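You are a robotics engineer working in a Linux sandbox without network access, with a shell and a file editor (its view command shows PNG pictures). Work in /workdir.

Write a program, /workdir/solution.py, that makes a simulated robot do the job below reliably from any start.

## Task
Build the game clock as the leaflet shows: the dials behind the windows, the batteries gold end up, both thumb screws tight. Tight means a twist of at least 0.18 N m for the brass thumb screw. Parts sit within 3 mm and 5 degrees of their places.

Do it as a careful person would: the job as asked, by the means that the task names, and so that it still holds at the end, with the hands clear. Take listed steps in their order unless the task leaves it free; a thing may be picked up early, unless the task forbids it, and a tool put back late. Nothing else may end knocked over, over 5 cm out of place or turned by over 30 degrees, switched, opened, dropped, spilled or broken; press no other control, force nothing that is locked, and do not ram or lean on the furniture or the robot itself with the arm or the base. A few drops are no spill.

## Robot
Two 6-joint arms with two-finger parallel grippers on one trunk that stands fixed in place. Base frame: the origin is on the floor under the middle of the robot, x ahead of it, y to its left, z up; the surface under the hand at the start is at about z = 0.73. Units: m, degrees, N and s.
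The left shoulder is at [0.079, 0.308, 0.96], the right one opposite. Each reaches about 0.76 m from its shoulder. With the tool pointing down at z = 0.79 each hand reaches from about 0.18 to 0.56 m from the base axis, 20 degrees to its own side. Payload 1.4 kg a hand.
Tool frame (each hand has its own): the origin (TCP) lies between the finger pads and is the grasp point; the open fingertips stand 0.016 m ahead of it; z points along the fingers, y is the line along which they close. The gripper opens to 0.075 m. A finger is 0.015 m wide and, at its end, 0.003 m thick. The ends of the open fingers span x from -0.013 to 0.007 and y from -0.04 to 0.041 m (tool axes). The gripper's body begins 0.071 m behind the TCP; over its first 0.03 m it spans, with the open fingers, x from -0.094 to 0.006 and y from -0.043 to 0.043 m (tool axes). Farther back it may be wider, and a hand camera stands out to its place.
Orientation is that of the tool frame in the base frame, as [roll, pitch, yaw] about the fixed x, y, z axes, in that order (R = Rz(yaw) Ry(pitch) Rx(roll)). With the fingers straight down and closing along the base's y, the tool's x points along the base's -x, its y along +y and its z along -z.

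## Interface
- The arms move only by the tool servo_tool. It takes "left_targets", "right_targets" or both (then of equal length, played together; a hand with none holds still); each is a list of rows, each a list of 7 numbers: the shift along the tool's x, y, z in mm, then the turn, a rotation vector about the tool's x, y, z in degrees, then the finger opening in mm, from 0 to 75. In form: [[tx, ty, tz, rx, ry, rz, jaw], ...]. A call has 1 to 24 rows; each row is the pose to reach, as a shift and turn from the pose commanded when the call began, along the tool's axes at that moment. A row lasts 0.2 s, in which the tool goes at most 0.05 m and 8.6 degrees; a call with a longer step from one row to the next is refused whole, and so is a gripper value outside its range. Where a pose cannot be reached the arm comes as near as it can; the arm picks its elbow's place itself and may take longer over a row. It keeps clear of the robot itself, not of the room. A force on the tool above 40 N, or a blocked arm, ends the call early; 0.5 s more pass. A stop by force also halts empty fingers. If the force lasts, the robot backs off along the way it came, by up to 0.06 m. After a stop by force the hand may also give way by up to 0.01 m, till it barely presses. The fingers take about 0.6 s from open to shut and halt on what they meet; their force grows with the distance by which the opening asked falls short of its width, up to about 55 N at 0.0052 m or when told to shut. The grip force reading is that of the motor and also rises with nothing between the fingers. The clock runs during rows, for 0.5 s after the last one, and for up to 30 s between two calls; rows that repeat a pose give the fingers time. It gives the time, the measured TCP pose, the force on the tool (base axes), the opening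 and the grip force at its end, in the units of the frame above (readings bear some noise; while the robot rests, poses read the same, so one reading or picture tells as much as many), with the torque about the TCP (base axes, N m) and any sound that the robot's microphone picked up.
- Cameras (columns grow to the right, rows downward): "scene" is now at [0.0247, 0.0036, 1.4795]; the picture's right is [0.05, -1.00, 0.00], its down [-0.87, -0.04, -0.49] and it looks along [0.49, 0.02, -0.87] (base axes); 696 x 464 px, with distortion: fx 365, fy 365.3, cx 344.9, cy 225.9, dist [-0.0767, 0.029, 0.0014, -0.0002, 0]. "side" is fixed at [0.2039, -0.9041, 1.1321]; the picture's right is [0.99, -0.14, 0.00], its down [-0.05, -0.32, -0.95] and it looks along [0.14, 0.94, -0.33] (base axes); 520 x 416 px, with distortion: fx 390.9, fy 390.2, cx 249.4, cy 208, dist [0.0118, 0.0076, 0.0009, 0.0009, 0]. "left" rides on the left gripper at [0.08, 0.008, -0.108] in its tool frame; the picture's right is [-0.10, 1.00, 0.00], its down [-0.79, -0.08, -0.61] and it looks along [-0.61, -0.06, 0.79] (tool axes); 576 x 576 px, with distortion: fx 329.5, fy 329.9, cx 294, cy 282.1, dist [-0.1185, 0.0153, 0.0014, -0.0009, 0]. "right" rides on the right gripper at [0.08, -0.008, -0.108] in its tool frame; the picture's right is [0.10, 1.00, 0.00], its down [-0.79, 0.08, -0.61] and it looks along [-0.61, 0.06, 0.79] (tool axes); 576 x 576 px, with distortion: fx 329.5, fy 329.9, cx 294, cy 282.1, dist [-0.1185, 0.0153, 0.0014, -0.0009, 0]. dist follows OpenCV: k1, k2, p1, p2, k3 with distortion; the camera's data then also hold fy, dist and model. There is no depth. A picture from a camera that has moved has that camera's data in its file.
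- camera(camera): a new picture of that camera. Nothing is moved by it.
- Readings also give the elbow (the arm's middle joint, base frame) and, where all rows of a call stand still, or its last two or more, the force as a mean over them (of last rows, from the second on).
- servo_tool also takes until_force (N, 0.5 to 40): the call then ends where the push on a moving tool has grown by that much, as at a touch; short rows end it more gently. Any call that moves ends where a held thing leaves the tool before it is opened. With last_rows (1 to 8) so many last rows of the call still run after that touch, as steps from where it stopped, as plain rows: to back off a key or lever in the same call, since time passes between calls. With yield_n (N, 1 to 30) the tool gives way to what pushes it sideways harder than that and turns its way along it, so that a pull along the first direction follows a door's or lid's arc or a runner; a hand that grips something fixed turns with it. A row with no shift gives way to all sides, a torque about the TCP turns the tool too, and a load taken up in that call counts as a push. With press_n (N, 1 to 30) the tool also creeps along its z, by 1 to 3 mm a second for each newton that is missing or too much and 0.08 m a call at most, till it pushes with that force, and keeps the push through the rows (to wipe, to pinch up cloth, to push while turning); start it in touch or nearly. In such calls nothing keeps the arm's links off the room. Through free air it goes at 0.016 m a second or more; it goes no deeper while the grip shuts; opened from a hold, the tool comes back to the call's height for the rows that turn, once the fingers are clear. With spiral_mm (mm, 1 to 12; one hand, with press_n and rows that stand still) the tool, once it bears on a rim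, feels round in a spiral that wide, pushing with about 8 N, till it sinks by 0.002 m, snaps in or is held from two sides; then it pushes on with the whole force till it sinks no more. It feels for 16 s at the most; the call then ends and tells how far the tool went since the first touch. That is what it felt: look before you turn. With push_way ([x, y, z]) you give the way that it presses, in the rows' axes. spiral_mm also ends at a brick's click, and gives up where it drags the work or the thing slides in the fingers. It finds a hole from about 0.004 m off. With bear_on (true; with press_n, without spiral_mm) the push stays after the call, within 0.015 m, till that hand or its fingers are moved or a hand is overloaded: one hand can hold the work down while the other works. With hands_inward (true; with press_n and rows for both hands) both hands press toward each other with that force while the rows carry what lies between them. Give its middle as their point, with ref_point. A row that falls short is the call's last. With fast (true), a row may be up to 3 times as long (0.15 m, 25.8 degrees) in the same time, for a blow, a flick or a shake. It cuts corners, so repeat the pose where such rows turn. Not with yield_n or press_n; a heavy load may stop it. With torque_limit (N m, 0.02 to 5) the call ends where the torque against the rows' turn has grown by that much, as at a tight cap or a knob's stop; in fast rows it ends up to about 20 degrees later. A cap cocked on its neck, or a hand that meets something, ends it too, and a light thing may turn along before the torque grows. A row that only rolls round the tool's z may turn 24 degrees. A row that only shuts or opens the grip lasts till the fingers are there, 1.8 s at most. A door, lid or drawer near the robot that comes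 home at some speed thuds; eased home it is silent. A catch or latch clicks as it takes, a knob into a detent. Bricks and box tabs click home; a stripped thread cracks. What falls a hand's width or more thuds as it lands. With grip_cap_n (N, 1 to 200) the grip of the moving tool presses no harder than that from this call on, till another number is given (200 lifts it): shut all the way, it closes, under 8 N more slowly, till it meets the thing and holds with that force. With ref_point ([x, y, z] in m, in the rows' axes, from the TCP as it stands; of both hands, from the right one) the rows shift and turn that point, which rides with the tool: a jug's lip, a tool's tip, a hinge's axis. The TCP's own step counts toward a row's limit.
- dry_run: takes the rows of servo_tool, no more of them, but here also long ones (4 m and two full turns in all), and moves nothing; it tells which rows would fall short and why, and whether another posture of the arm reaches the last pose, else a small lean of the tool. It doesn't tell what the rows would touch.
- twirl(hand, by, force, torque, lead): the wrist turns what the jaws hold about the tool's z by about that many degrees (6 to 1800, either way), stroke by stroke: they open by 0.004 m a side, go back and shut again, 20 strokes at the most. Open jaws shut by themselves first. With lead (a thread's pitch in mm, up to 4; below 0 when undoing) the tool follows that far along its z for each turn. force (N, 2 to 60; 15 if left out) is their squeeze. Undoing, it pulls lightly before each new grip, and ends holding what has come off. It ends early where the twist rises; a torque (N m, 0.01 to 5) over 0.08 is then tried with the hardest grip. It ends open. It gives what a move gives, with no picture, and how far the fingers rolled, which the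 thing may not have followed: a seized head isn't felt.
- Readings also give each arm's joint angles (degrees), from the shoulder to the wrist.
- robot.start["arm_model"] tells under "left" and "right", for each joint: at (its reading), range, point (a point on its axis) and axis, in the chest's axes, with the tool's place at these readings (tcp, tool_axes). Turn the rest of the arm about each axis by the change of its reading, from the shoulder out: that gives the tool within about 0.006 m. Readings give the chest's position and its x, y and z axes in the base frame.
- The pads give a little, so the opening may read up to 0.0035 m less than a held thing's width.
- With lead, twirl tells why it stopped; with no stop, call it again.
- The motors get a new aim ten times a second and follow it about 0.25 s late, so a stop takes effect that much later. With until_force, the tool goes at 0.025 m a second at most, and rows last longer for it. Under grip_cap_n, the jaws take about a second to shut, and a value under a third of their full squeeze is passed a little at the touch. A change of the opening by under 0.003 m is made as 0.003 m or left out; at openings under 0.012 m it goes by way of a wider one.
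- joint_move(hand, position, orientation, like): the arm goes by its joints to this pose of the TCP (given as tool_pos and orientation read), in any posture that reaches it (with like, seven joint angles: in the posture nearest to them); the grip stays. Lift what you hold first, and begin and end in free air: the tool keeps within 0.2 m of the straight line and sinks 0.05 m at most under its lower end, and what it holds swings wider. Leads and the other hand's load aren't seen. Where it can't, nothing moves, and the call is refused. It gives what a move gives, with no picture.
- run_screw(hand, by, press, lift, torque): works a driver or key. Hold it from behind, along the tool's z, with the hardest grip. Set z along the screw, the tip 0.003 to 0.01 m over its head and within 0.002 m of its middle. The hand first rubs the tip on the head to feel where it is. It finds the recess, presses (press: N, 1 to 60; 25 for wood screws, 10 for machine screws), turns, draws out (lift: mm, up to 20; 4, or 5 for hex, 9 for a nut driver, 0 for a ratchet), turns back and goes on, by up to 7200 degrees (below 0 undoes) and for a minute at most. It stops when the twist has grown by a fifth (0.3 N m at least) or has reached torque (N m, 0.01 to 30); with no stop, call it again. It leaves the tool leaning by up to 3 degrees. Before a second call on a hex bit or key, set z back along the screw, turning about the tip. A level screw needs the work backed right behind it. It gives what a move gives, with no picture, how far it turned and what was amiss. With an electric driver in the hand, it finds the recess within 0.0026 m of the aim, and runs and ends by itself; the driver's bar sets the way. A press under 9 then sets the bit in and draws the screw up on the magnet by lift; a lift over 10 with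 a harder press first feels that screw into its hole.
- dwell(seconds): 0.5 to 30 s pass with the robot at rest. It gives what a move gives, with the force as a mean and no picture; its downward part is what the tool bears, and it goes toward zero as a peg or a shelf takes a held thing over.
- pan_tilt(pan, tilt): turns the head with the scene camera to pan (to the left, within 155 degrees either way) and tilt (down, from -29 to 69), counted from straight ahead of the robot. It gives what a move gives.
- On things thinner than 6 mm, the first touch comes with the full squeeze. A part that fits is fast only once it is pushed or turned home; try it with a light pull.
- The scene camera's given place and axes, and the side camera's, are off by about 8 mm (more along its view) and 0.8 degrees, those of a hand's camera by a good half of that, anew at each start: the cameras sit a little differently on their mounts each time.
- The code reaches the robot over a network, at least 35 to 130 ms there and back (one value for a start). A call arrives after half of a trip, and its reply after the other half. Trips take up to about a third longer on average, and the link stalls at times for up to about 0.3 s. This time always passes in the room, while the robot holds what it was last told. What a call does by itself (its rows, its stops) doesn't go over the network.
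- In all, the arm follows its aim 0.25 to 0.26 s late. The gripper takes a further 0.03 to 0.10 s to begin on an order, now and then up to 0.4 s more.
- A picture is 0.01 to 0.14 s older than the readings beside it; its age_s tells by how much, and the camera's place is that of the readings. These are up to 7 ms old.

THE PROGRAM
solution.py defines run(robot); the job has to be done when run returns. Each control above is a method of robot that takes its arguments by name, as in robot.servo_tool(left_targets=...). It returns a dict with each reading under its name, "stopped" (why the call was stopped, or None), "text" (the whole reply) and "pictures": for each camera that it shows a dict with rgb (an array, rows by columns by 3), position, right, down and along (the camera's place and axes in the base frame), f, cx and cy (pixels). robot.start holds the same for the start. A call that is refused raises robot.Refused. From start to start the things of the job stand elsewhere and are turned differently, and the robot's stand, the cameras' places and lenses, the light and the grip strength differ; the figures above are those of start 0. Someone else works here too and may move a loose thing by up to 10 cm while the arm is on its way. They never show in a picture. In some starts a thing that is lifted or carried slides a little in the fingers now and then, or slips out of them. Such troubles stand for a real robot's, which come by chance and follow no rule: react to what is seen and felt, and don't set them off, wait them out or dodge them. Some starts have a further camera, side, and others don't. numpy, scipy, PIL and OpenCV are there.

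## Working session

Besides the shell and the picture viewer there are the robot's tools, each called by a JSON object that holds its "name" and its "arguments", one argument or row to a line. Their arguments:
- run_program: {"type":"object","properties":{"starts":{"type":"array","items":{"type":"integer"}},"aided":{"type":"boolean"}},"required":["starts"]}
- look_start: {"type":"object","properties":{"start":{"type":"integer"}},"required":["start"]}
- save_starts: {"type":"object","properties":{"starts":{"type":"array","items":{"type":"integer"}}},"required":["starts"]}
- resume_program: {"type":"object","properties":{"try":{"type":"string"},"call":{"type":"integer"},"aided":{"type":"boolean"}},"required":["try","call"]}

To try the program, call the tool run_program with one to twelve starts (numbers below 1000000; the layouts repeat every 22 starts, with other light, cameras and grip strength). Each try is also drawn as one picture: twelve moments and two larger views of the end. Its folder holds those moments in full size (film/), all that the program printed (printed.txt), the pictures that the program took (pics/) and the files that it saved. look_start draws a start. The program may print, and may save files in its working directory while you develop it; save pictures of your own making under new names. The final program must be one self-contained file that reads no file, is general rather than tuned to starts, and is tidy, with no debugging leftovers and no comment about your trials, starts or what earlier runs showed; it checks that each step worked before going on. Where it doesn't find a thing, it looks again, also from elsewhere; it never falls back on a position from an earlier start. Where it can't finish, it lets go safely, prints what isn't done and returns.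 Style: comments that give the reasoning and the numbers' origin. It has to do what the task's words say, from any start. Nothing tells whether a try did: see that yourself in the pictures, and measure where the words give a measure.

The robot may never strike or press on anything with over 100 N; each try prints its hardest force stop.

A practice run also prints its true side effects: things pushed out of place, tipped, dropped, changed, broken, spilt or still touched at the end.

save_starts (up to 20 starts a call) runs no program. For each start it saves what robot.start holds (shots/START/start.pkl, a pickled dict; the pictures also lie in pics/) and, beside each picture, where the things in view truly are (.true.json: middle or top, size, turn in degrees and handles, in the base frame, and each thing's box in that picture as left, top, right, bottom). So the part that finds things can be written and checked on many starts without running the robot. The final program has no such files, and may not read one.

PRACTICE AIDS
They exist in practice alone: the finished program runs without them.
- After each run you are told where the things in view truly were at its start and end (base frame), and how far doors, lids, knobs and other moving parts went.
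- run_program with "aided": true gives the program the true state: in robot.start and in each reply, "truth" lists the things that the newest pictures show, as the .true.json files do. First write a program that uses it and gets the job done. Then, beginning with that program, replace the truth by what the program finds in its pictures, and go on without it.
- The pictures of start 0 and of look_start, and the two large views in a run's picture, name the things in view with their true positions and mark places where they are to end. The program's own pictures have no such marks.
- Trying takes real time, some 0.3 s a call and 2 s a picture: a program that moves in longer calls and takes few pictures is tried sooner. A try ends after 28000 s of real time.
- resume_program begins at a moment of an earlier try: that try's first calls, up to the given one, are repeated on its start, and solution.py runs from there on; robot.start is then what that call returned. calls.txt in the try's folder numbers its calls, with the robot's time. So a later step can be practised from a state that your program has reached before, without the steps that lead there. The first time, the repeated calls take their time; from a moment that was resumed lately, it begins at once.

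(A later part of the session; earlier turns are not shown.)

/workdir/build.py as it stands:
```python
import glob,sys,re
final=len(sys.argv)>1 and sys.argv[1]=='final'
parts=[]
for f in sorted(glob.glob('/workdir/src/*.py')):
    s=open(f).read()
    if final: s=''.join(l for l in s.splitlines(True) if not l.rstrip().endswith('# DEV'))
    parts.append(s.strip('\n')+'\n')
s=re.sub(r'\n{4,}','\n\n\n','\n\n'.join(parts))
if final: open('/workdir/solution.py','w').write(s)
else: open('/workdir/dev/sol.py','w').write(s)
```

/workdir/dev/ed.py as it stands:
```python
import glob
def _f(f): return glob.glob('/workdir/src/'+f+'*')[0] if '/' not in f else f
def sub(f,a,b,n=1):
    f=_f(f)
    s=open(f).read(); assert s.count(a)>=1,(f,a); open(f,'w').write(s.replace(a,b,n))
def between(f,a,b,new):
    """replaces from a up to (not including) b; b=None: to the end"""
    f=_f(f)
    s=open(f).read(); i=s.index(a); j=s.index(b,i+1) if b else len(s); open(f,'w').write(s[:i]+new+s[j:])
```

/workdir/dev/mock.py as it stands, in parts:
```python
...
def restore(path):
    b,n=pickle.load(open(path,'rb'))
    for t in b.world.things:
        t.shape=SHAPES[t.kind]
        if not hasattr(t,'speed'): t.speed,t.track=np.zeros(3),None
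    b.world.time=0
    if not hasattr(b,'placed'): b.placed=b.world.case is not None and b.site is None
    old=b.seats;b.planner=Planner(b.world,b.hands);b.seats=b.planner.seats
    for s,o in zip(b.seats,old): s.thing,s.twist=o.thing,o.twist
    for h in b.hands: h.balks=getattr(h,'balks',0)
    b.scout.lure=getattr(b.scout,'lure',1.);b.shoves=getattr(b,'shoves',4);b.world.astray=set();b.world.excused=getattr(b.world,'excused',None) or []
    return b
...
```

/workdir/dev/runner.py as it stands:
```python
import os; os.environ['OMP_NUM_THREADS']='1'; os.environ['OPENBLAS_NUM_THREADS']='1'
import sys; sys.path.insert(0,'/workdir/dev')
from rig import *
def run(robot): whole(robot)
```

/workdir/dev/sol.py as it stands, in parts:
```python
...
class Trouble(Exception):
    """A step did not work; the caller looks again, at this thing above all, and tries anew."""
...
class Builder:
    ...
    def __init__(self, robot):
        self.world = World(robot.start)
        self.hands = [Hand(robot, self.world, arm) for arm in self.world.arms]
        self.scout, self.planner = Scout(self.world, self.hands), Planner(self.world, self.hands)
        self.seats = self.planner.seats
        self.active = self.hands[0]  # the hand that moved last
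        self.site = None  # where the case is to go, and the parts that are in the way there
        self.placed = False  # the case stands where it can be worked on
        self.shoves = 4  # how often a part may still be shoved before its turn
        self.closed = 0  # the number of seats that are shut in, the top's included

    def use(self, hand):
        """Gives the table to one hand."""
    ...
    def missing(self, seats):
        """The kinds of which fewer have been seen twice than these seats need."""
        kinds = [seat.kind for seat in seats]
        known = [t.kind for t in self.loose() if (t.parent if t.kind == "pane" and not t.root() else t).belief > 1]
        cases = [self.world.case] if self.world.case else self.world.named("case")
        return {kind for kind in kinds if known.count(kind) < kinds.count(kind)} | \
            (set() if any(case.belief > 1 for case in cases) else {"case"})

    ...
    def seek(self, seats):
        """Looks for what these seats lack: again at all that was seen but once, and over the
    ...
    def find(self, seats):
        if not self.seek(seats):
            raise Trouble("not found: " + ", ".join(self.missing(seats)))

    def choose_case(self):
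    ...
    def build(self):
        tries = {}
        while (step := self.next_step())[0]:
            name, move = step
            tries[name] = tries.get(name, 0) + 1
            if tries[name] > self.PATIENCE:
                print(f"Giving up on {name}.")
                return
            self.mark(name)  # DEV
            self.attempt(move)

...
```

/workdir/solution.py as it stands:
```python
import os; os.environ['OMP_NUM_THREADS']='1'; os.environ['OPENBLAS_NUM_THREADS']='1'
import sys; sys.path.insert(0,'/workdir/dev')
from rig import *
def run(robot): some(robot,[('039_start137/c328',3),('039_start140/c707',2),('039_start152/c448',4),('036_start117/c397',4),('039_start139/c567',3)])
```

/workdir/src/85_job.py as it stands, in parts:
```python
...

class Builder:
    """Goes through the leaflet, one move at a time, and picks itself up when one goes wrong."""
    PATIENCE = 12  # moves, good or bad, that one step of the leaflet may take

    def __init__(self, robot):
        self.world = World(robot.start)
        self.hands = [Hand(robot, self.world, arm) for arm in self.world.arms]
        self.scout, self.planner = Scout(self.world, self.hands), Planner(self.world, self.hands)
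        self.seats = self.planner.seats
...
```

```bash
cd /workdir; cat src/40_vision.py
```

```text
# --------------------------------------------------------------------------------- vision

# Edges are sought in these mixtures of R, G and B; brightness counts little, since shadows
# change it too.
MIX = np.array([[1, -0.5, -0.5], [0, 0.87, -0.87], [0.2, 0.2, 0.2]], np.float32)
PAINT_MIX = np.array(list(PAINT.values())) @ MIX.T

# Typical looks of each colour in light, in shade and (brass) when it mirrors the table:
# log(R / G), log(B / G) and log(G / the table's G), each channel raised by 8 against noise.
LOOKS = {"table": ((-0.75, 0, 0), (-0.5, 0, 0.3), (-0.75, -0.03, -0.7), (-0.38, 0, 0.3)),
         "wood": ((0.5, -0.5, -0.6), (0.33, -0.3, -0.3), (0.5, -0.35, -1.3), (0.25, -0.3, -1.0)),
         "pine": ((0.08, -0.25, 0.6), (0.05, -0.35, -0.1), (0.05, -0.18, 0.7)),
         "brass": ((0.25, -1.2, 0.2), (0.2, -0.7, 0.5), (0.1, -1.2, -0.6), (-0.25, -0.9, -0.8),
                   (0.45, -0.95, -1.15)),
         "orange": ((0.75, -1.0, -0.2), (0.62, -0.55, 0.1)),
         "red": ((1.25, -0.05, -0.7), (0.8, 0, -0.2)),
         "blue": ((-0.8, 0.8, -0.8), (-0.6, 0.5, -1.1)),
         "dark": ((0, 0.05, -0.9), (0, 0, -1.7), (-0.25, 0, -1.3), (-0.05, 0.03, -0.25)),
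         "white": ((0, 0, 0.8), (-0.08, 0, 0.45), (0, 0.02, 0.25))}


def colour_table():
    """The nearest look for each cell of a grid over the three logarithms (16 steps a unit)."""
    looks = np.array(sum(LOOKS.values(), ()))
    names = np.array([COLOURS.index(name) for name in LOOKS for _ in LOOKS[name]], np.uint8)
    ticks = np.arange(-40, 40) / 16
    return np.array([names[norm((grid([red], ticks, ticks)[:, None] - looks) * (1, 1, 0.3)).argmin(1)]
                     for red in ticks]).reshape(80, 80, 80)


def agreement():
    """What a label (column) says for a surface of a colour (row): 1 for it, below 0 against."""
    table = np.full((len(COLOURS), UNSEEN + 1), -1.0, np.float32)
    table[:, COLOURS.index("table")], table[:, UNSEEN] = -1.5, 0
    np.fill_diagonal(table, 1)
    mistakes = {"wood": dict(dark=0, orange=0.3, brass=0, pine=-0.3), "pine": dict(white=0.3),
                "white": dict(pine=0, dark=-0.3), "orange": dict(wood=0, brass=0.3),
                "brass": dict(wood=0, pine=0, dark=0, orange=0.25), "blue": dict(dark=0),
                "dark": dict(wood=-0.3, table=-0.5), "hole": dict(dark=1, wood=0),
                "thread": dict(white=2, dark=1, pine=1, brass=0)}
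    for colour, labels in mistakes.items():
        table[COLOURS.index(colour), [COLOURS.index(label) for label in labels]] = list(labels.values())
    table[[COLOURS.index(colour) for colour in ("steel", "glass", "slot", "bezel", "stem")]] = 0
    # A polished stem mirrors the table when it stands, and the ceiling when it lies.
    table[COLOURS.index("stem"), [COLOURS.index(label) for label in ("white", "dark", "pine")]] = 1, 0.4, 0.4
    return table


LABELS, AGREE = colour_table(), agreement()


class Lens:
    """A camera's optics, and what its pictures have told of its colour cast and exposure."""
    casts, exposure = (), PAINT["table"][1]

    def __init__(self, picture):
        self.f = np.array([picture["f"], picture["fy"]])
        self.centre = np.array([picture["cx"], picture["cy"]])
        self.dist = np.array(picture["dist"], float)
        self.size = np.array(picture["rgb"].shape[1::-1])

    def project(self, points):
        """Pixels of points in the camera's axes; those behind it land far outside."""
        depth = np.maximum(points[..., 2], 5 * MM)
        x, y = points[..., 0] / depth, points[..., 1] / depth
        k1, k2, p1, p2, k3 = self.dist
        r = np.minimum(x * x + y * y, 4)
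        gain = 1 + r * (k1 + r * (k2 + r * k3))
        seen = np.stack([x * gain + 2 * p1 * x * y + p2 * (r + 2 * x * x),
                         y * gain + 2 * p2 * x * y + p1 * (r + 2 * y * y)], -1)
        return np.where(depth[..., None] > 5 * MM, np.clip(seen, -3, 3), -3) * self.f + self.centre

    def rays(self, pixels):
        K = np.array([[self.f[0], 0, self.centre[0]], [0, self.f[1], self.centre[1]], Z])
        flat = cv2.undistortPointsIter(np.asarray(pixels, float).reshape(-1, 1, 2), K, self.dist,
                                       None, None, (cv2.TERM_CRITERIA_COUNT, 15, 0))
        return np.c_[flat[:, 0], np.ones(len(flat))]


def lookup(image, pixels):
    """An image's values at pixels; its border stands for everything outside."""
    u = np.clip(pixels[..., 0] + 0.5, 0, image.shape[1] - 1).astype(int)
    v = np.clip(pixels[..., 1] + 0.5, 0, image.shape[0] - 1).astype(int)
    return image[v, u]


def cast(scene, rays):
    """Casts camera rays at (shape, pose) pairs; what they miss is taken for table."""
    depth, colour, face = np.full(len(rays), 9.0), np.zeros(len(rays), int), np.zeros(len(rays), int)
    ways = unit(rays)
    for shape, T in scene:
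        middle = apply(T, shape.middle)
        near = np.flatnonzero(norm(middle - ways * (ways @ middle)[:, None]) < shape.radius)
        if len(near):
            found = shape.cast(inv(T)[:3, 3], rays[near] @ T[:3, :3])
            first = found[0] < depth[near]
            depth[near[first]], colour[near[first]], face[near[first]] = (a[first] for a in found)
    return depth, colour, face


class View:
    """One picture, with its colours sorted out and the robot's own hand masked."""

    def __init__(self, picture, lens):
        self.lens = lens
        rgb = cv2.GaussianBlur(picture["rgb"].astype(np.float32), (0, 0), 0.7)
        # The grey gripper body fills the bottom middle of every picture: the white reference.
        height, width = rgb.shape[:2]
        grey = rgb[-height // 10:, 2 * width // 5:3 * width // 5].mean((0, 1))
        lens.casts += (grey / grey[1],)
        rgb /= np.median(lens.casts, 0)
        log = np.log(rgb + 8)
        red, blue = log[..., 0] - log[..., 1], log[..., 2] - log[..., 1]
        teal = rgb[::4, ::4, 1][(red[::4, ::4] < -0.45) & (np.abs(blue[::4, ::4]) < 0.2)]
        if len(teal) > 800:
            lens.exposure = float(np.median(teal))
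        self.exposure = lens.exposure  # DEV
        self.features = rgb @ MIX.T * np.float32(PAINT["table"][1] / lens.exposure)
        cells = (np.clip(a * 16 + 40.5, 0, 79).astype(np.uint8)
                 for a in (red, blue, log[..., 1] - np.float32(np.log(lens.exposure + 8))))
        self.light = cv2.dilate(self.features[..., 2], np.ones((5, 5)))
        self.colours = LABELS[tuple(cells)]
        self.labels = self.colours

    def hide(self, mask):
        self.labels = np.where(mask, np.uint8(UNSEEN), self.colours)

    def marks(self, shape, T, others):
        """The edges of a shape at pose T that should show, among the other things.

        Returns points on them, the direction across each and the step of colour that way. A
        crease within one colour has a step of unknown sign, and so has mirroring steel.
        """
        pixel = norm(apply(T, shape.middle)) / self.lens.f[0]
        piece, spot, way = shape.edges(inv(T)[:3, 3], pixel * np.clip(shape.radius / pixel / 25, 3, 8))
        points = shape.place(piece, spot)
        seen = apply(T, points)
        keep = lookup(self.labels, self.lens.project(seen)) != UNSEEN
        if (rim := shape.end_rim(inv(T)[:3, 3])) is not None:
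            keep &= np.abs(points[:, 2] - rim[2]) < 1.5 * MM
        keep = np.flatnonzero(keep)
        seen = seen[keep]
        across = unit(np.cross(seen, way[keep] @ T[:3, :3].T))
        ray, aside = seen / seen[:, 2:], across * 1.3 / self.lens.f[0]
        found = cast([(shape, T)] + others, np.vstack([ray, ray - aside, ray + aside]))
        depth, colour, face = (a.reshape(3, -1) for a in found)
        # Where no table shows behind a thing, it is mostly a light wall, the leaflet or deep shade.
        beyond, bare = self.lens.project(np.array([ray - 4 * aside, ray + 4 * aside])), depth[1:] >= 9
        colour[1:][bare & (lookup(self.colours, beyond) == COLOURS.index("white"))] = COLOURS.index("white")
        colour[1:][bare & (lookup(self.features[..., 2], beyond) < 15)] = COLOURS.index("dark")
        plain = colour[1] == colour[2]
        shows = ~plain | (face[1] != face[2]) | (np.abs(depth[1] - depth[2]) > 8 * MM)
        shows &= depth[0] > seen[:, 2] - 0.6 * MM
        step = PAINT_MIX[colour[2]] - PAINT_MIX[colour[1]] * ~plain[:, None]
        plain |= np.isin(colour[1:], (COLOURS.index("steel"), COLOURS.index("stem"))).any(0)
        keep = keep[shows]
        self.dev = piece[keep], spot[keep]  # DEV
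        return points[keep], across[shows] @ T[:3, :3], step[shows], plain[shows]

    def slopes(self, T, points, across):
        """Where marks fall, their normals there, and how far a small motion moves them."""
        seen = apply(T, points)
        pixels = self.lens.project(seen)
        by_axis = (self.lens.project(seen[:, None] + T[:3, :3].T * 1e-5) - pixels[:, None]) / 1e-5
        along = np.einsum("nk,nkp->np", np.cross(across, seen @ T[:3, :3]), by_axis)
        normals = unit(along[:, ::-1] * (1, -1))
        normals *= np.sign(np.einsum("nk,nkp,np->n", across, by_axis, normals))[:, None]
        slope = np.einsum("nkp,np->nk", by_axis, normals)
        return pixels, normals, np.c_[slope, np.cross(points, slope)]

    def crossings(self, pixels, normals, step, plain, reach):
        """Edges of the right colour step along each normal: offsets and strengths (0 to 1)."""
        offsets = np.arange(-reach - 1.5, reach + 1.6, 0.5)
        profile = 0
        for aside in (-1.2, 0, 1.2):
            at = (pixels + aside * normals[:, ::-1] * (1, -1))[:, None] + offsets[:, None] * normals[:, None]
            profile = profile + cv2.remap(self.features, at.astype(np.float32), None, cv2.INTER_LINEAR,
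                                          borderMode=cv2.BORDER_REPLICATE) / 3
        rise = np.einsum("nsk,nk->ns", profile[:, 4:] - profile[:, :-4], unit(step))
        rise[plain] = np.abs(rise[plain])
        before, here, after = rise[:, :-2], rise[:, 1:-1], rise[:, 2:]
        # Steps under 2 are grain; a third of the expected step counts in full.
        full = np.clip(norm(step) / 3, 6, 18)[:, None]
        strength = np.clip((here - 2) / full, 0, 1) * (here >= before) * (here > after)
        fine = 0.25 * np.clip((before - after) / np.minimum(before - 2 * here + after, -1e-6), -1, 1)
        return offsets[3:-3] + fine, strength

    def search(self, T, marks, prior, rng):
        """The motion within the prior that lays the most marks on edges (cross-entropy search)."""
        points, across, step, plain = (m[::len(m) // 200 + 1] for m in marks)
        pixels, normals, J = self.slopes(T, points, across)
        doubt = np.sqrt(np.einsum("ni,ij,nj->n", J, prior, J).mean())
        if doubt < 0.6:
            return np.zeros(6)
        reach = int(min(3.5 * doubt + 2, 45))
        strength = self.crossings(pixels, normals, step, plain, reach)[1] * np.where(plain, 0.4, 1)[:, None]
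        root = np.linalg.cholesky(prior)
        J, mean, scatter = J @ root, np.zeros(6), np.eye(6) * 1.5
        for _ in range(6):
            blur = max(0.35 * np.sqrt(np.einsum("ni,ij,nj->n", J, scatter, J).mean()), 0.7)
            bell = np.exp(-0.5 * (np.arange(-int(6 * blur), int(6 * blur) + 1) / (2 * blur)) ** 2)
            near = np.minimum(cv2.filter2D(strength, -1, bell[None], borderType=cv2.BORDER_CONSTANT), 1)
            tries = np.vstack([mean, rng.multivariate_normal(mean, scatter, 400)])
            column = np.clip((tries @ J.T + reach) * 2 + 0.5, 0, near.shape[1] - 1).astype(int)
            score = 60 * near[np.arange(len(J)), column].mean(1) - 0.5 * norm(tries) ** 2
            best = tries[np.argsort(-score)[:24]]
            mean, scatter = best[:8].mean(0), np.cov(best.T) + 0.05 * scatter
        return root @ mean

    def align(self, marker, T, prior, rng):
        """Fits a pose near T (with this covariance) to the edges that marker(pose) names.

        Returns the motion from T, the edges' information on it (matrix, vector), the share of
        the clear marks that were found and their number; None if too little of the thing shows.
        """
        marks = marker(T)
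        if len(marks[0]) < 10:
            return None
        motion = self.search(T, marks, prior, rng)
        if motion.any():
            marks = marker(T @ nudge(motion))
        points, across, step, plain = marks
        # An edge has to show if its colours differ well, unless it lies in deep shade.
        lit = lookup(self.light, self.lens.project(apply(T @ nudge(motion), points))) > 17
        clear = ~plain & (norm(step) > 25) & lit
        if clear.sum() < 8:
            return None
        stiffness = np.linalg.inv(prior)
        for reach, soft in ((4, 1.5), (3, 1.0), (2, 0.7), (2, 0.5), (2, 0.5)):
            pixels, normals, J = self.slopes(T @ nudge(motion), points, across)
            offsets, strength = self.crossings(pixels, normals, step, plain, reach)
            pick = np.arange(len(J)), (strength * np.exp(-(offsets / reach) ** 2)).argmax(1)
            offsets, strength = offsets[pick], strength[pick]
            # A mark is good to 0.7 px. Beyond 60 marks, more of them share the same errors.
            weight = strength * np.where(plain, 0.4, 1) / (1 + (offsets / soft) ** 2)
            weight /= 0.7 ** 2 * max(1, weight.sum() / 60)
            matrix = J.T @ (J * weight[:, None])
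            vector = J.T @ (weight * offsets) + matrix @ motion
            motion = np.linalg.solve(matrix + stiffness, vector)
        self.fit = pixels, normals, offsets, strength, marks  # DEV
        # A long thing that has slid along itself misses only its ends, so the direction in
        # which the fewest edges are found counts as much as all the others.
        found = (strength > 0.3) & (np.abs(offsets) < 1.2) & clear
        A, B = (normals[m].T @ normals[m] + 1.5 * np.eye(2) for m in (clear, found))
        weakest = np.linalg.eigvals(np.linalg.solve(A, B)).real.min()
        return motion, matrix, vector, (found.sum() / clear.sum() + weakest) / 2, clear.sum()

    def match(self, shape, T, labels):
        """The area (px) of a shape at poses T whose colours agree with the labels, less that
        of the colours that don't. Only faces turned away are taken as hidden."""
        seen = apply(T, shape.skin)
        facing = np.maximum(-np.sum(seen * (shape.normal @ np.swapaxes(T[..., :3, :3], -1, -2)), -1), 0)
        area = shape.area * facing * self.lens.f.prod() / norm(seen) ** 3
        return np.sum(area * AGREE[shape.tint, lookup(labels, self.lens.project(seen))], -1)

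    def outline(self, shape, T, margin):
        """A mask of all that a shape covers, grown by a margin (px)."""
        mask = np.zeros(self.labels.shape, np.uint8)
        seen = apply(T, shape.body)
        if seen[:, 2].max() > 0.02:
            hull = cv2.convexHull(self.lens.project(seen[seen[:, 2] > 0.02]).round().astype(np.int32))
            cv2.fillConvexPoly(mask, hull, 1)
            cv2.polylines(mask, [hull], True, 1, 2 * margin + 1)
        return mask > 0

    def check(self, shape, T, others):
        """Compares the picture's colours with a shape at pose T.

        Returns how well they agree on its visible part (up to 1), how much of its main colour
        lies unexplained just outside it (as a share of that part), and that part's share.
        """
        pixels = self.lens.project(apply(T, shape.body))
        low, high = np.clip([pixels.min(0), pixels.max(0)], -0.3 * self.lens.size, 1.3 * self.lens.size)
        step = max((high - low).max() / 44, 0.7)
        ticks = [np.arange(a - 5 * step, b + 5 * step, step) for a, b in zip(low, high)]
        pixels = grid(*ticks)
        rays, label = self.lens.rays(pixels), lookup(self.labels, pixels)
        (depth, colour, _), behind = cast([(shape, T)], rays), cast(others, rays)[0]
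        covers = (depth < 9).reshape(len(ticks[0]), -1).astype(np.uint8)
        shows = (depth < behind + MM) & (depth < 9) & (label != UNSEEN)
        telling = shows & AGREE[colour].any(1)
        if not telling.any():
            return 1, 0, shows.sum() / (covers.sum() + 1)
        fringe = (cv2.dilate(covers, np.ones((11, 11))) > cv2.dilate(covers, np.ones((3, 3)))).ravel()
        spill = fringe & (behind >= 9) & (label == shape.colour[0])
        return AGREE[colour, label][telling].mean(), spill.sum() / telling.sum(), shows.sum() / covers.sum()

    def stem(self, shape, T):
        """How plainly a stem shows at pose T (0 to 1): as a strip that differs from both its
        sides, be it bright or dark. It may lie 3 mm off."""
        radius, _, half = shape.half[-1]
        line = apply(T, np.outer(np.linspace(0.25, 1.5, 6) * half, Z))
        aside = unit(np.cross(line[0], T[:3, 2]))
        offsets = np.add.outer(np.array([0, -1, 1]) * (radius + 2.5 * MM), np.linspace(-3, 3, 5) * MM)
        pixels = self.lens.project(line + offsets[..., None, None] * aside)
        looks = lookup(self.features, pixels)
        contrast = norm(looks[1:] - looks[0]).min(0) * (lookup(self.labels, pixels[0]) != UNSEEN)
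        # The head reaches 13 mm from its middle, and has bright and dark strips of its own.
        beyond = norm(np.cross(unit(line), apply(T, shape.centre[0]))) > 14 * MM
        return np.clip(contrast * beyond / 15 - 0.5, 0, 1).mean(1).max()

    def guess(self, kind, rest, colour, blob, labels, camera, rng):
        """The places and turns on the table at which a kind, lying so, best explains a blob:
        (score, pose) of the best, and of the best that is turned clearly otherwise."""
        shape, sign = SHAPES[kind], COLOURS.index(colour)
        key = apply(rest, shape.skin[shape.tint == sign].mean(0))
        way = camera[:3, :3] @ self.lens.rays(blob.mean(0))[0]
        spot = camera[:3, 3] + way * (TABLE + key[2] - camera[2, 3]) / min(way[2], -0.05)
        size = np.r_[[0.25 * shape.skin[shape.tint == sign].std(0).max() + MM] * 2, 0.2]
        # Each eighth of a turn has its own search, so that no direction is lost early.
        sectors = 1 if kind in ROUND and abs(rest[2, 2]) > 0.99 else 8
        best = np.c_[np.tile(spot[:2], (sectors, 1)), np.arange(sectors) * np.pi / 4]
        for shrink in (1.8, 1.2, 0.7, 0.4, 0.2):
            tries = best[:, None] + rng.normal(0, size * shrink, (len(best), 14, 3)) * (np.arange(14) > 0)[:, None]
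            poses = pose(about(Z, tries[..., 2]), tries * (1, 1, 0) + TABLE * Z) @ shifted(rest, -key * (1, 1, 0))
            score = self.match(shape, inv(camera) @ poses, labels)
            pick = np.arange(len(best)), score.argmax(1)
            best, poses, score = tries[pick], poses[pick], score[pick]
            if shrink == 1.2:
                best = best[np.argsort(-score)[:4]]
        first = score.argmax()
        period = 1 if kind in ROUND + ("movement", "case", "closed case") else 2
        turned = np.flatnonzero(np.cos(period * (best[:, 2] - best[first, 2])) < 0.8)
        return [(score[i], poses[i]) for i in [first, *turned[np.argsort(-score[turned])[:1]]]]

    def tumble(self, kind, colour, blob, labels, depth, rng):
        """The three poses, turned anyhow, in which a kind best explains a blob. Each is set back
        along its line of sight until it touches what lies behind it, at these depths."""
        shape, ray = SHAPES[kind], self.lens.rays(blob.mean(0))[0]
        coloured = shape.skin[shape.tint == COLOURS.index(colour)]
        turns = Rotation.from_quat(rng.normal(size=(400, 4))).as_matrix()[:, None]
        asides = np.zeros((400, 1, 3))
        for shrink, count in ((1, 12), (0.7, 8), (0.45, 5), (0.25, 3), (0.12, 3), (0, 3)):
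            far = np.full(turns.shape[:2], lookup(depth, blob.mean(0)) - shape.radius)
            for _ in range(3):
                poses = pose(turns, far[..., None] * ray + asides - turns @ coloured.mean(0))
                seen = apply(poses, shape.body[::3])
                far += np.clip((lookup(depth, self.lens.project(seen)) - seen[..., 2]).min(-1), -0.03, 0.03)
            score = self.match(shape, poses, labels)
            order = np.argsort(-score.max(1))[:count]
            pick = order, score.argmax(1)[order]
            noise = rng.normal(0, shrink, (2, count, 24, 3)) * (np.arange(24) > 0)[:, None]
            turns = turn(noise[0] * 18 * DEG) @ turns[pick][:, None]
            asides = asides[pick][:, None] + noise[1] * (4 * MM, 4 * MM, 0)
        return poses[pick]
```

```bash
cd /workdir; for f in runs/03[2-9]_*/log.txt; do d=$(grep -h "was dropped" $f | tr '\n' ' '); e=$(grep -h -E "^(The clock|Not done)" $f | cut -c1-60); echo "$(echo $f | cut -d/ -f2) | $d | $e | $(grep -c Trouble $f)"; done
```

```text
032_start11 | The top was dropped.  | Not done: the top is not in; the black plunger is not in; th | 14
032_start12 |  | Not done: the top is not in; the black plunger is not in; th | 13
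032_start13 |  | The clock is built; its screws took 0.31 and 0.27 N m. | 4
032_start14 |  | Not done: the battery is not in; the top is not in; the blac | 12
032_start15 | The screw was dropped.  | The clock is built; its screws took 0.26 and 0.25 N m. | 4
032_start2 |  | The clock is built; its screws took 0.26 and 0.28 N m. | 0
032_start3 |  | Not done: the screw is not in; a screw is not tight | 20
032_start5 |  | Not done: the top is not in; the black plunger is not in; th | 13
032_start6 |  | Not done: the movement is not in; the movement is not in; th | 12
032_start7 |  | The clock is built; its screws took 0.33 and 0.31 N m. | 4
032_start8 |  | Not done: the screw is not in; a screw is not tight | 15
032_start9 | The case was dropped. The case was dropped.  | Not done: the pane is not in; the movement is not in; the mo | 12
033_start11 | The movement was dropped. The screw was dropped.  | The clock is built; its screws took 0.29 and 0.26 N m. | 4
033_start12 |  | Not done: the screw is not in; a screw is not tight | 18
033_start14 |  | Not done: the screw is not in; a screw is not tight | 15
033_start16 |  | Not done: the movement is not in; the movement is not in; th | 12
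033_start17 | The case was dropped. The movement was dropped.  | Not done: the movement is not in; the rocker is not in; the  | 15
033_start18 |  | Not done: the screw is not in; a screw is not tight | 12
033_start19 |  | Not done: the pane is not in; the movement is not in; the mo | 12
033_start20 |  | Not done: the pane is not in; the movement is not in; the mo | 10
033_start21 |  | Not done: the screw is not in; a screw is not tight | 13
033_start3 |  | Not done: the movement is not in; the rocker is not in; the  | 12
033_start6 |  | The clock is built; its screws took 0.29 and 0.30 N m. | 3
033_start9 | The screw was dropped.  | The clock is built; its screws took 0.30 and 0.28 N m. | 5
035_start1 |  | The clock is built; its screws took 0.26 and 0.28 N m. | 1
035_start10 |  | The clock is built; its screws took 0.29 and 0.26 N m. | 1
035_start12 |  | Not done: the white plunger is not in; the screw is not in;  | 12
035_start14 |  | Not done: the screw is not in; a screw is not tight | 14
035_start16 |  | The clock is built; its screws took 0.32 and 0.27 N m. | 1
035_start17 |  | The clock is built; its screws took 0.28 and 0.26 N m. | 0
035_start18 |  | Not done: a screw is not tight | 13
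035_start20 |  | The clock is built; its screws took 0.27 and 0.26 N m. | 2
035_start21 |  | The clock is built; its screws took 0.28 and 0.30 N m. | 0
035_start3 |  | The clock is built; its screws took 0.27 and 0.26 N m. | 4
035_start5 |  |  | 3
035_start8 |  | The clock is built; its screws took 0.32 and 0.29 N m. | 2
036_start110 |  | The clock is built; its screws took 0.33 and 0.27 N m. | 2
036_start112 |  | The clock is built; its screws took 0.29 and 0.26 N m. | 0
036_start114 |  | The clock is built; its screws took 0.29 and 0.30 N m. | 5
036_start115 |  | Not done: the top is not in; the black plunger is not in; th | 19
036_start116 |  | The clock is built; its screws took 0.28 and 0.31 N m. | 1
036_start117 |  | Not done: the white plunger is not in; the screw is not in;  | 14
036_start119 |  | The clock is built; its screws took 0.30 and 0.28 N m. | 5
036_start121 |  | The clock is built; its screws took 0.30 and 0.31 N m. | 2
036_start122 |  | The clock is built; its screws took 0.26 and 0.26 N m. | 1
036_start123 |  | The clock is built; its screws took 0.28 and 0.32 N m. | 0
036_start124 |  | The clock is built; its screws took 0.26 and 0.29 N m. | 1
036_start128 |  | The clock is built; its screws took 0.30 and 0.27 N m. | 0
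039_start133 |  | The clock is built; its screws took 0.27 and 0.32 N m. | 1
039_start135 |  | The clock is built; its screws took 0.26 and 0.31 N m. | 6
039_start136 |  | The clock is built; its screws took 0.26 and 0.27 N m. | 2
039_start137 | The case was dropped.  | Not done: the top is not in; the black plunger is not in; th | 3
039_start139 |  | Not done: the screw is not in | 18
039_start140 |  | Not done: a screw is not tight | 17
039_start142 | The screw was dropped.  | The clock is built; its screws took 0.31 and 0.29 N m. | 4
039_start147 |  | The clock is built; its screws took 0.32 and 0.29 N m. | 1
039_start148 |  | The clock is built; its screws took 0.28 and 0.26 N m. | 2
039_start149 | The movement was dropped.  | The clock is built; its screws took 0.35 and 0.26 N m. | 1
039_start152 |  | Not done: the white plunger is not in; the screw is not in;  | 13
039_start153 |  | The clock is built; its screws took 0.28 and 0.28 N m. | 2
```

```bash
cd /workdir/dev; python - <<'E'
from ed import *
sub('85','''        self.closed = 0  # the number of seats that are shut in, the top's included
''','''        self.closed = 0  # the number of seats that are shut in, the top's included
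        self.vain = 0  # searches in a row that have found nothing
''')
sub('85','''        if not self.seek(seats):
            raise Trouble("not found: " + ", ".join(self.missing(seats)))
''','''        self.vain = 0 if self.seek(seats) else self.vain + 1
        if self.vain:
            raise Trouble("not found: " + ", ".join(self.missing(seats)))
''')
sub('85','if tries[name] > self.PATIENCE:','if tries[name] > self.PATIENCE or self.vain > 3:')
sub('./rig.py',"b.scout.lure=","b.vain=getattr(b,'vain',0);b.scout.lure=")
E
cd ..; python build.py; cd dev; timeout 300 python mock.py 039_start137:328 2>&1 | tail -12; cd ..; cp dev/runner.py solution.py
```

```text
##### 039_start137 ['MISS battery', 'MISS battery', 'MISS case', 'MISS movement', 'MISS movement', 'MISS pane', 'MISS rocker', 'pane holder [10.3  1.   0. ] yaw -21.2 tilt 0.2 b4', 'FALSE case [0.48 0.32 0.78] b4', 'FALSE movement [0.48 0.28 0.78] b4', 'FALSE rocker [0.48 0.32 0.83] b4', 'FALSE battery [0.45 0.28 0.8 ] b4', 'FALSE battery [0.47 0.37 0.8 ] b4', 'FALSE pane [0.51 0.31 0.78] b4', 'FALSE movement [0.5  0.36 0.78] b4', 'FALSE white plunger [0.74 0.02 0.74] b1']
Traceback (most recent call last):
  File "/workdir/dev/mock.py", line 59, in <module>
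    b.build();b.finish();print('cpu %.0f'%(time.time()-t))
    ~~~~~~~^^
  File "/workdir/dev/sol.py", line 3001, in build
    if tries[name] > self.PATIENCE or self.vain > 3:
                                      ^^^^^^^^^
AttributeError: 'Builder' object has no attribute 'vain'
```

```bash
cd /workdir/dev; cat mock.py; sed -i 's/^class Builder:/class Builder:/' ../src/85_job.py
```

```text
"""mock.py run [checkpoint] : plays the job from a checkpoint with an ideal arm and perfect sight"""
from rr import *
import re
def ideal():
    def send(self,aims,**o):
        self.calls=getattr(self,'calls',0)+1+len(aims)//24;self.reply['time_s']+=.2*len(aims)+.6
        self.aim=aims[-1]
    def follow(self,path,free=True,**o):
        path=np.array(path)
        if room(path).min() < -DEG: raise Trouble("a move is out of reach")
        send(self,list(path));self.arm.q=path[-1].copy();self.reply[self.arm.name+'_ft_torque']=[0,0,.5 if o.get('torque_limit') or len(path)==1 else 0]
        return np.zeros(6)
    def grip(self,w,**o):
        self.jaw=w;self.arm.width=w if w else getattr(self,'want',0)
    def look(self):
        w=self.world;w.pictures+=1
        for t in w.things: t.seen,t.hidden,t.belief=w.pictures,False,4
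    Hand.send,Hand.follow,Hand.grip,Hand.look=send,follow,grip,look
    Hand.sync=lambda s:None;Hand.command=lambda s,q:True
    i0=Carry.__init__
    def init(s,w,m,t): i0(s,w,m,t);m.hand.want=m.width
    Carry.__init__=init
    t0=Twirl.__init__
    def tinit(s,*a): t0(s,*a);s.hand.want=.022
    Twirl.__init__=tinit
    Builder.seek=lambda s,seats:not s.missing(seats)
    Builder.PATIENCE=5
    s0=Builder.shove
    def shove(s,t,gone=()):
        plan=s.planner.shove(t,gone);T=t.pose();r=s0(s,t,gone)
        if r:
            d=(plan[2]-plan[1])[:3,3];n=s.world.add(t.kind,shifted(T,d-unit(d)*.008),spread(1,1));n.belief=4
        else: print('no shove for',t.kind)
        return r
    Builder.shove=shove
def restore(path):
    b,n=pickle.load(open(path,'rb'))
    for t in b.world.things:
        t.shape=SHAPES[t.kind]
        if not hasattr(t,'speed'): t.speed,t.track=np.zeros(3),None
    b.world.time=0
    if not hasattr(b,'placed'): b.placed=b.world.case is not None and b.site is None
    old=b.seats;b.planner=Planner(b.world,b.hands);b.seats=b.planner.seats
    for s,o in zip(b.seats,old): s.thing,s.twist=o.thing,o.twist
    for h in b.hands: h.balks=getattr(h,'balks',0)
    b.scout.lure=getattr(b.scout,'lure',1.);b.shoves=getattr(b,'shoves',4);b.world.astray=set();b.world.excused=getattr(b.world,'excused',None) or []
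    return b
def cp(run,n=None):
    d=glob.glob(f'/workdir/runs/{run}*')[0] if not os.path.isdir(f'/workdir/runs/{run}') else f'/workdir/runs/{run}'
    return d+'/c%d.pkl'%(n or min(int(re.findall(r'c(\d+).pkl',f)[0]) for f in glob.glob(d+'/c*.pkl')))
if __name__=='__main__':
    ideal();verbose='v' in sys.argv
    if not verbose:
        s0=sol.say;sol.say=lambda *a:None if str(a[0]).startswith('  ') else s0(*a)
    for r in [a for a in sys.argv[1:] if a!='v']:
        r,*n=r.split(':');b=restore(cp(r,*map(int,n)));t=time.time();print('#####',r,compare(b.world,int(r.split('start')[1]),False))
        for x in b.world.things: x.belief=max(x.belief,2)
        if not n: b.site,b.placed=None,False
        b.build();b.finish();print('cpu %.0f'%(time.time()-t))
```

```bash
cd /workdir/dev; sed -i "s/b.scout.lure=getattr/b.vain=getattr(b,'vain',0);b.scout.lure=getattr/" mock.py; timeout 400 python mock.py 039_start137:328 2>&1 | tail -22 | cut -c1-150
```

```text
##### 039_start137 ['MISS battery', 'MISS battery', 'MISS case', 'MISS movement', 'MISS movement', 'MISS pane', 'MISS rocker', 'pane holder [10.3  1. 
top right cost 9.6 None tilt 55/55 skew 0 t 89.5
top left cost 0.1 0 tilt 10/10 skew 0 t 568.6999999999999
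black plunger left cost 0.1 20 tilt 10/10 skew 0 t 594.0999999999999
white plunger left cost 0.0 23 tilt 0/0 skew 0 t 618.8999999999997
screw left cost 2.6 11 tilt 44/20 skew 0 t 642.8999999999996
screw left cost 3.7 20 tilt 28/55 skew 0 t 667.4999999999995
twirl left tilt 0 stroke 150 t 692.6999999999995
twirl left tilt 0 stroke 150 t 715.4999999999993
The clock is built; its screws took over 0.39 and 0.39 N m.
cpu 6
```

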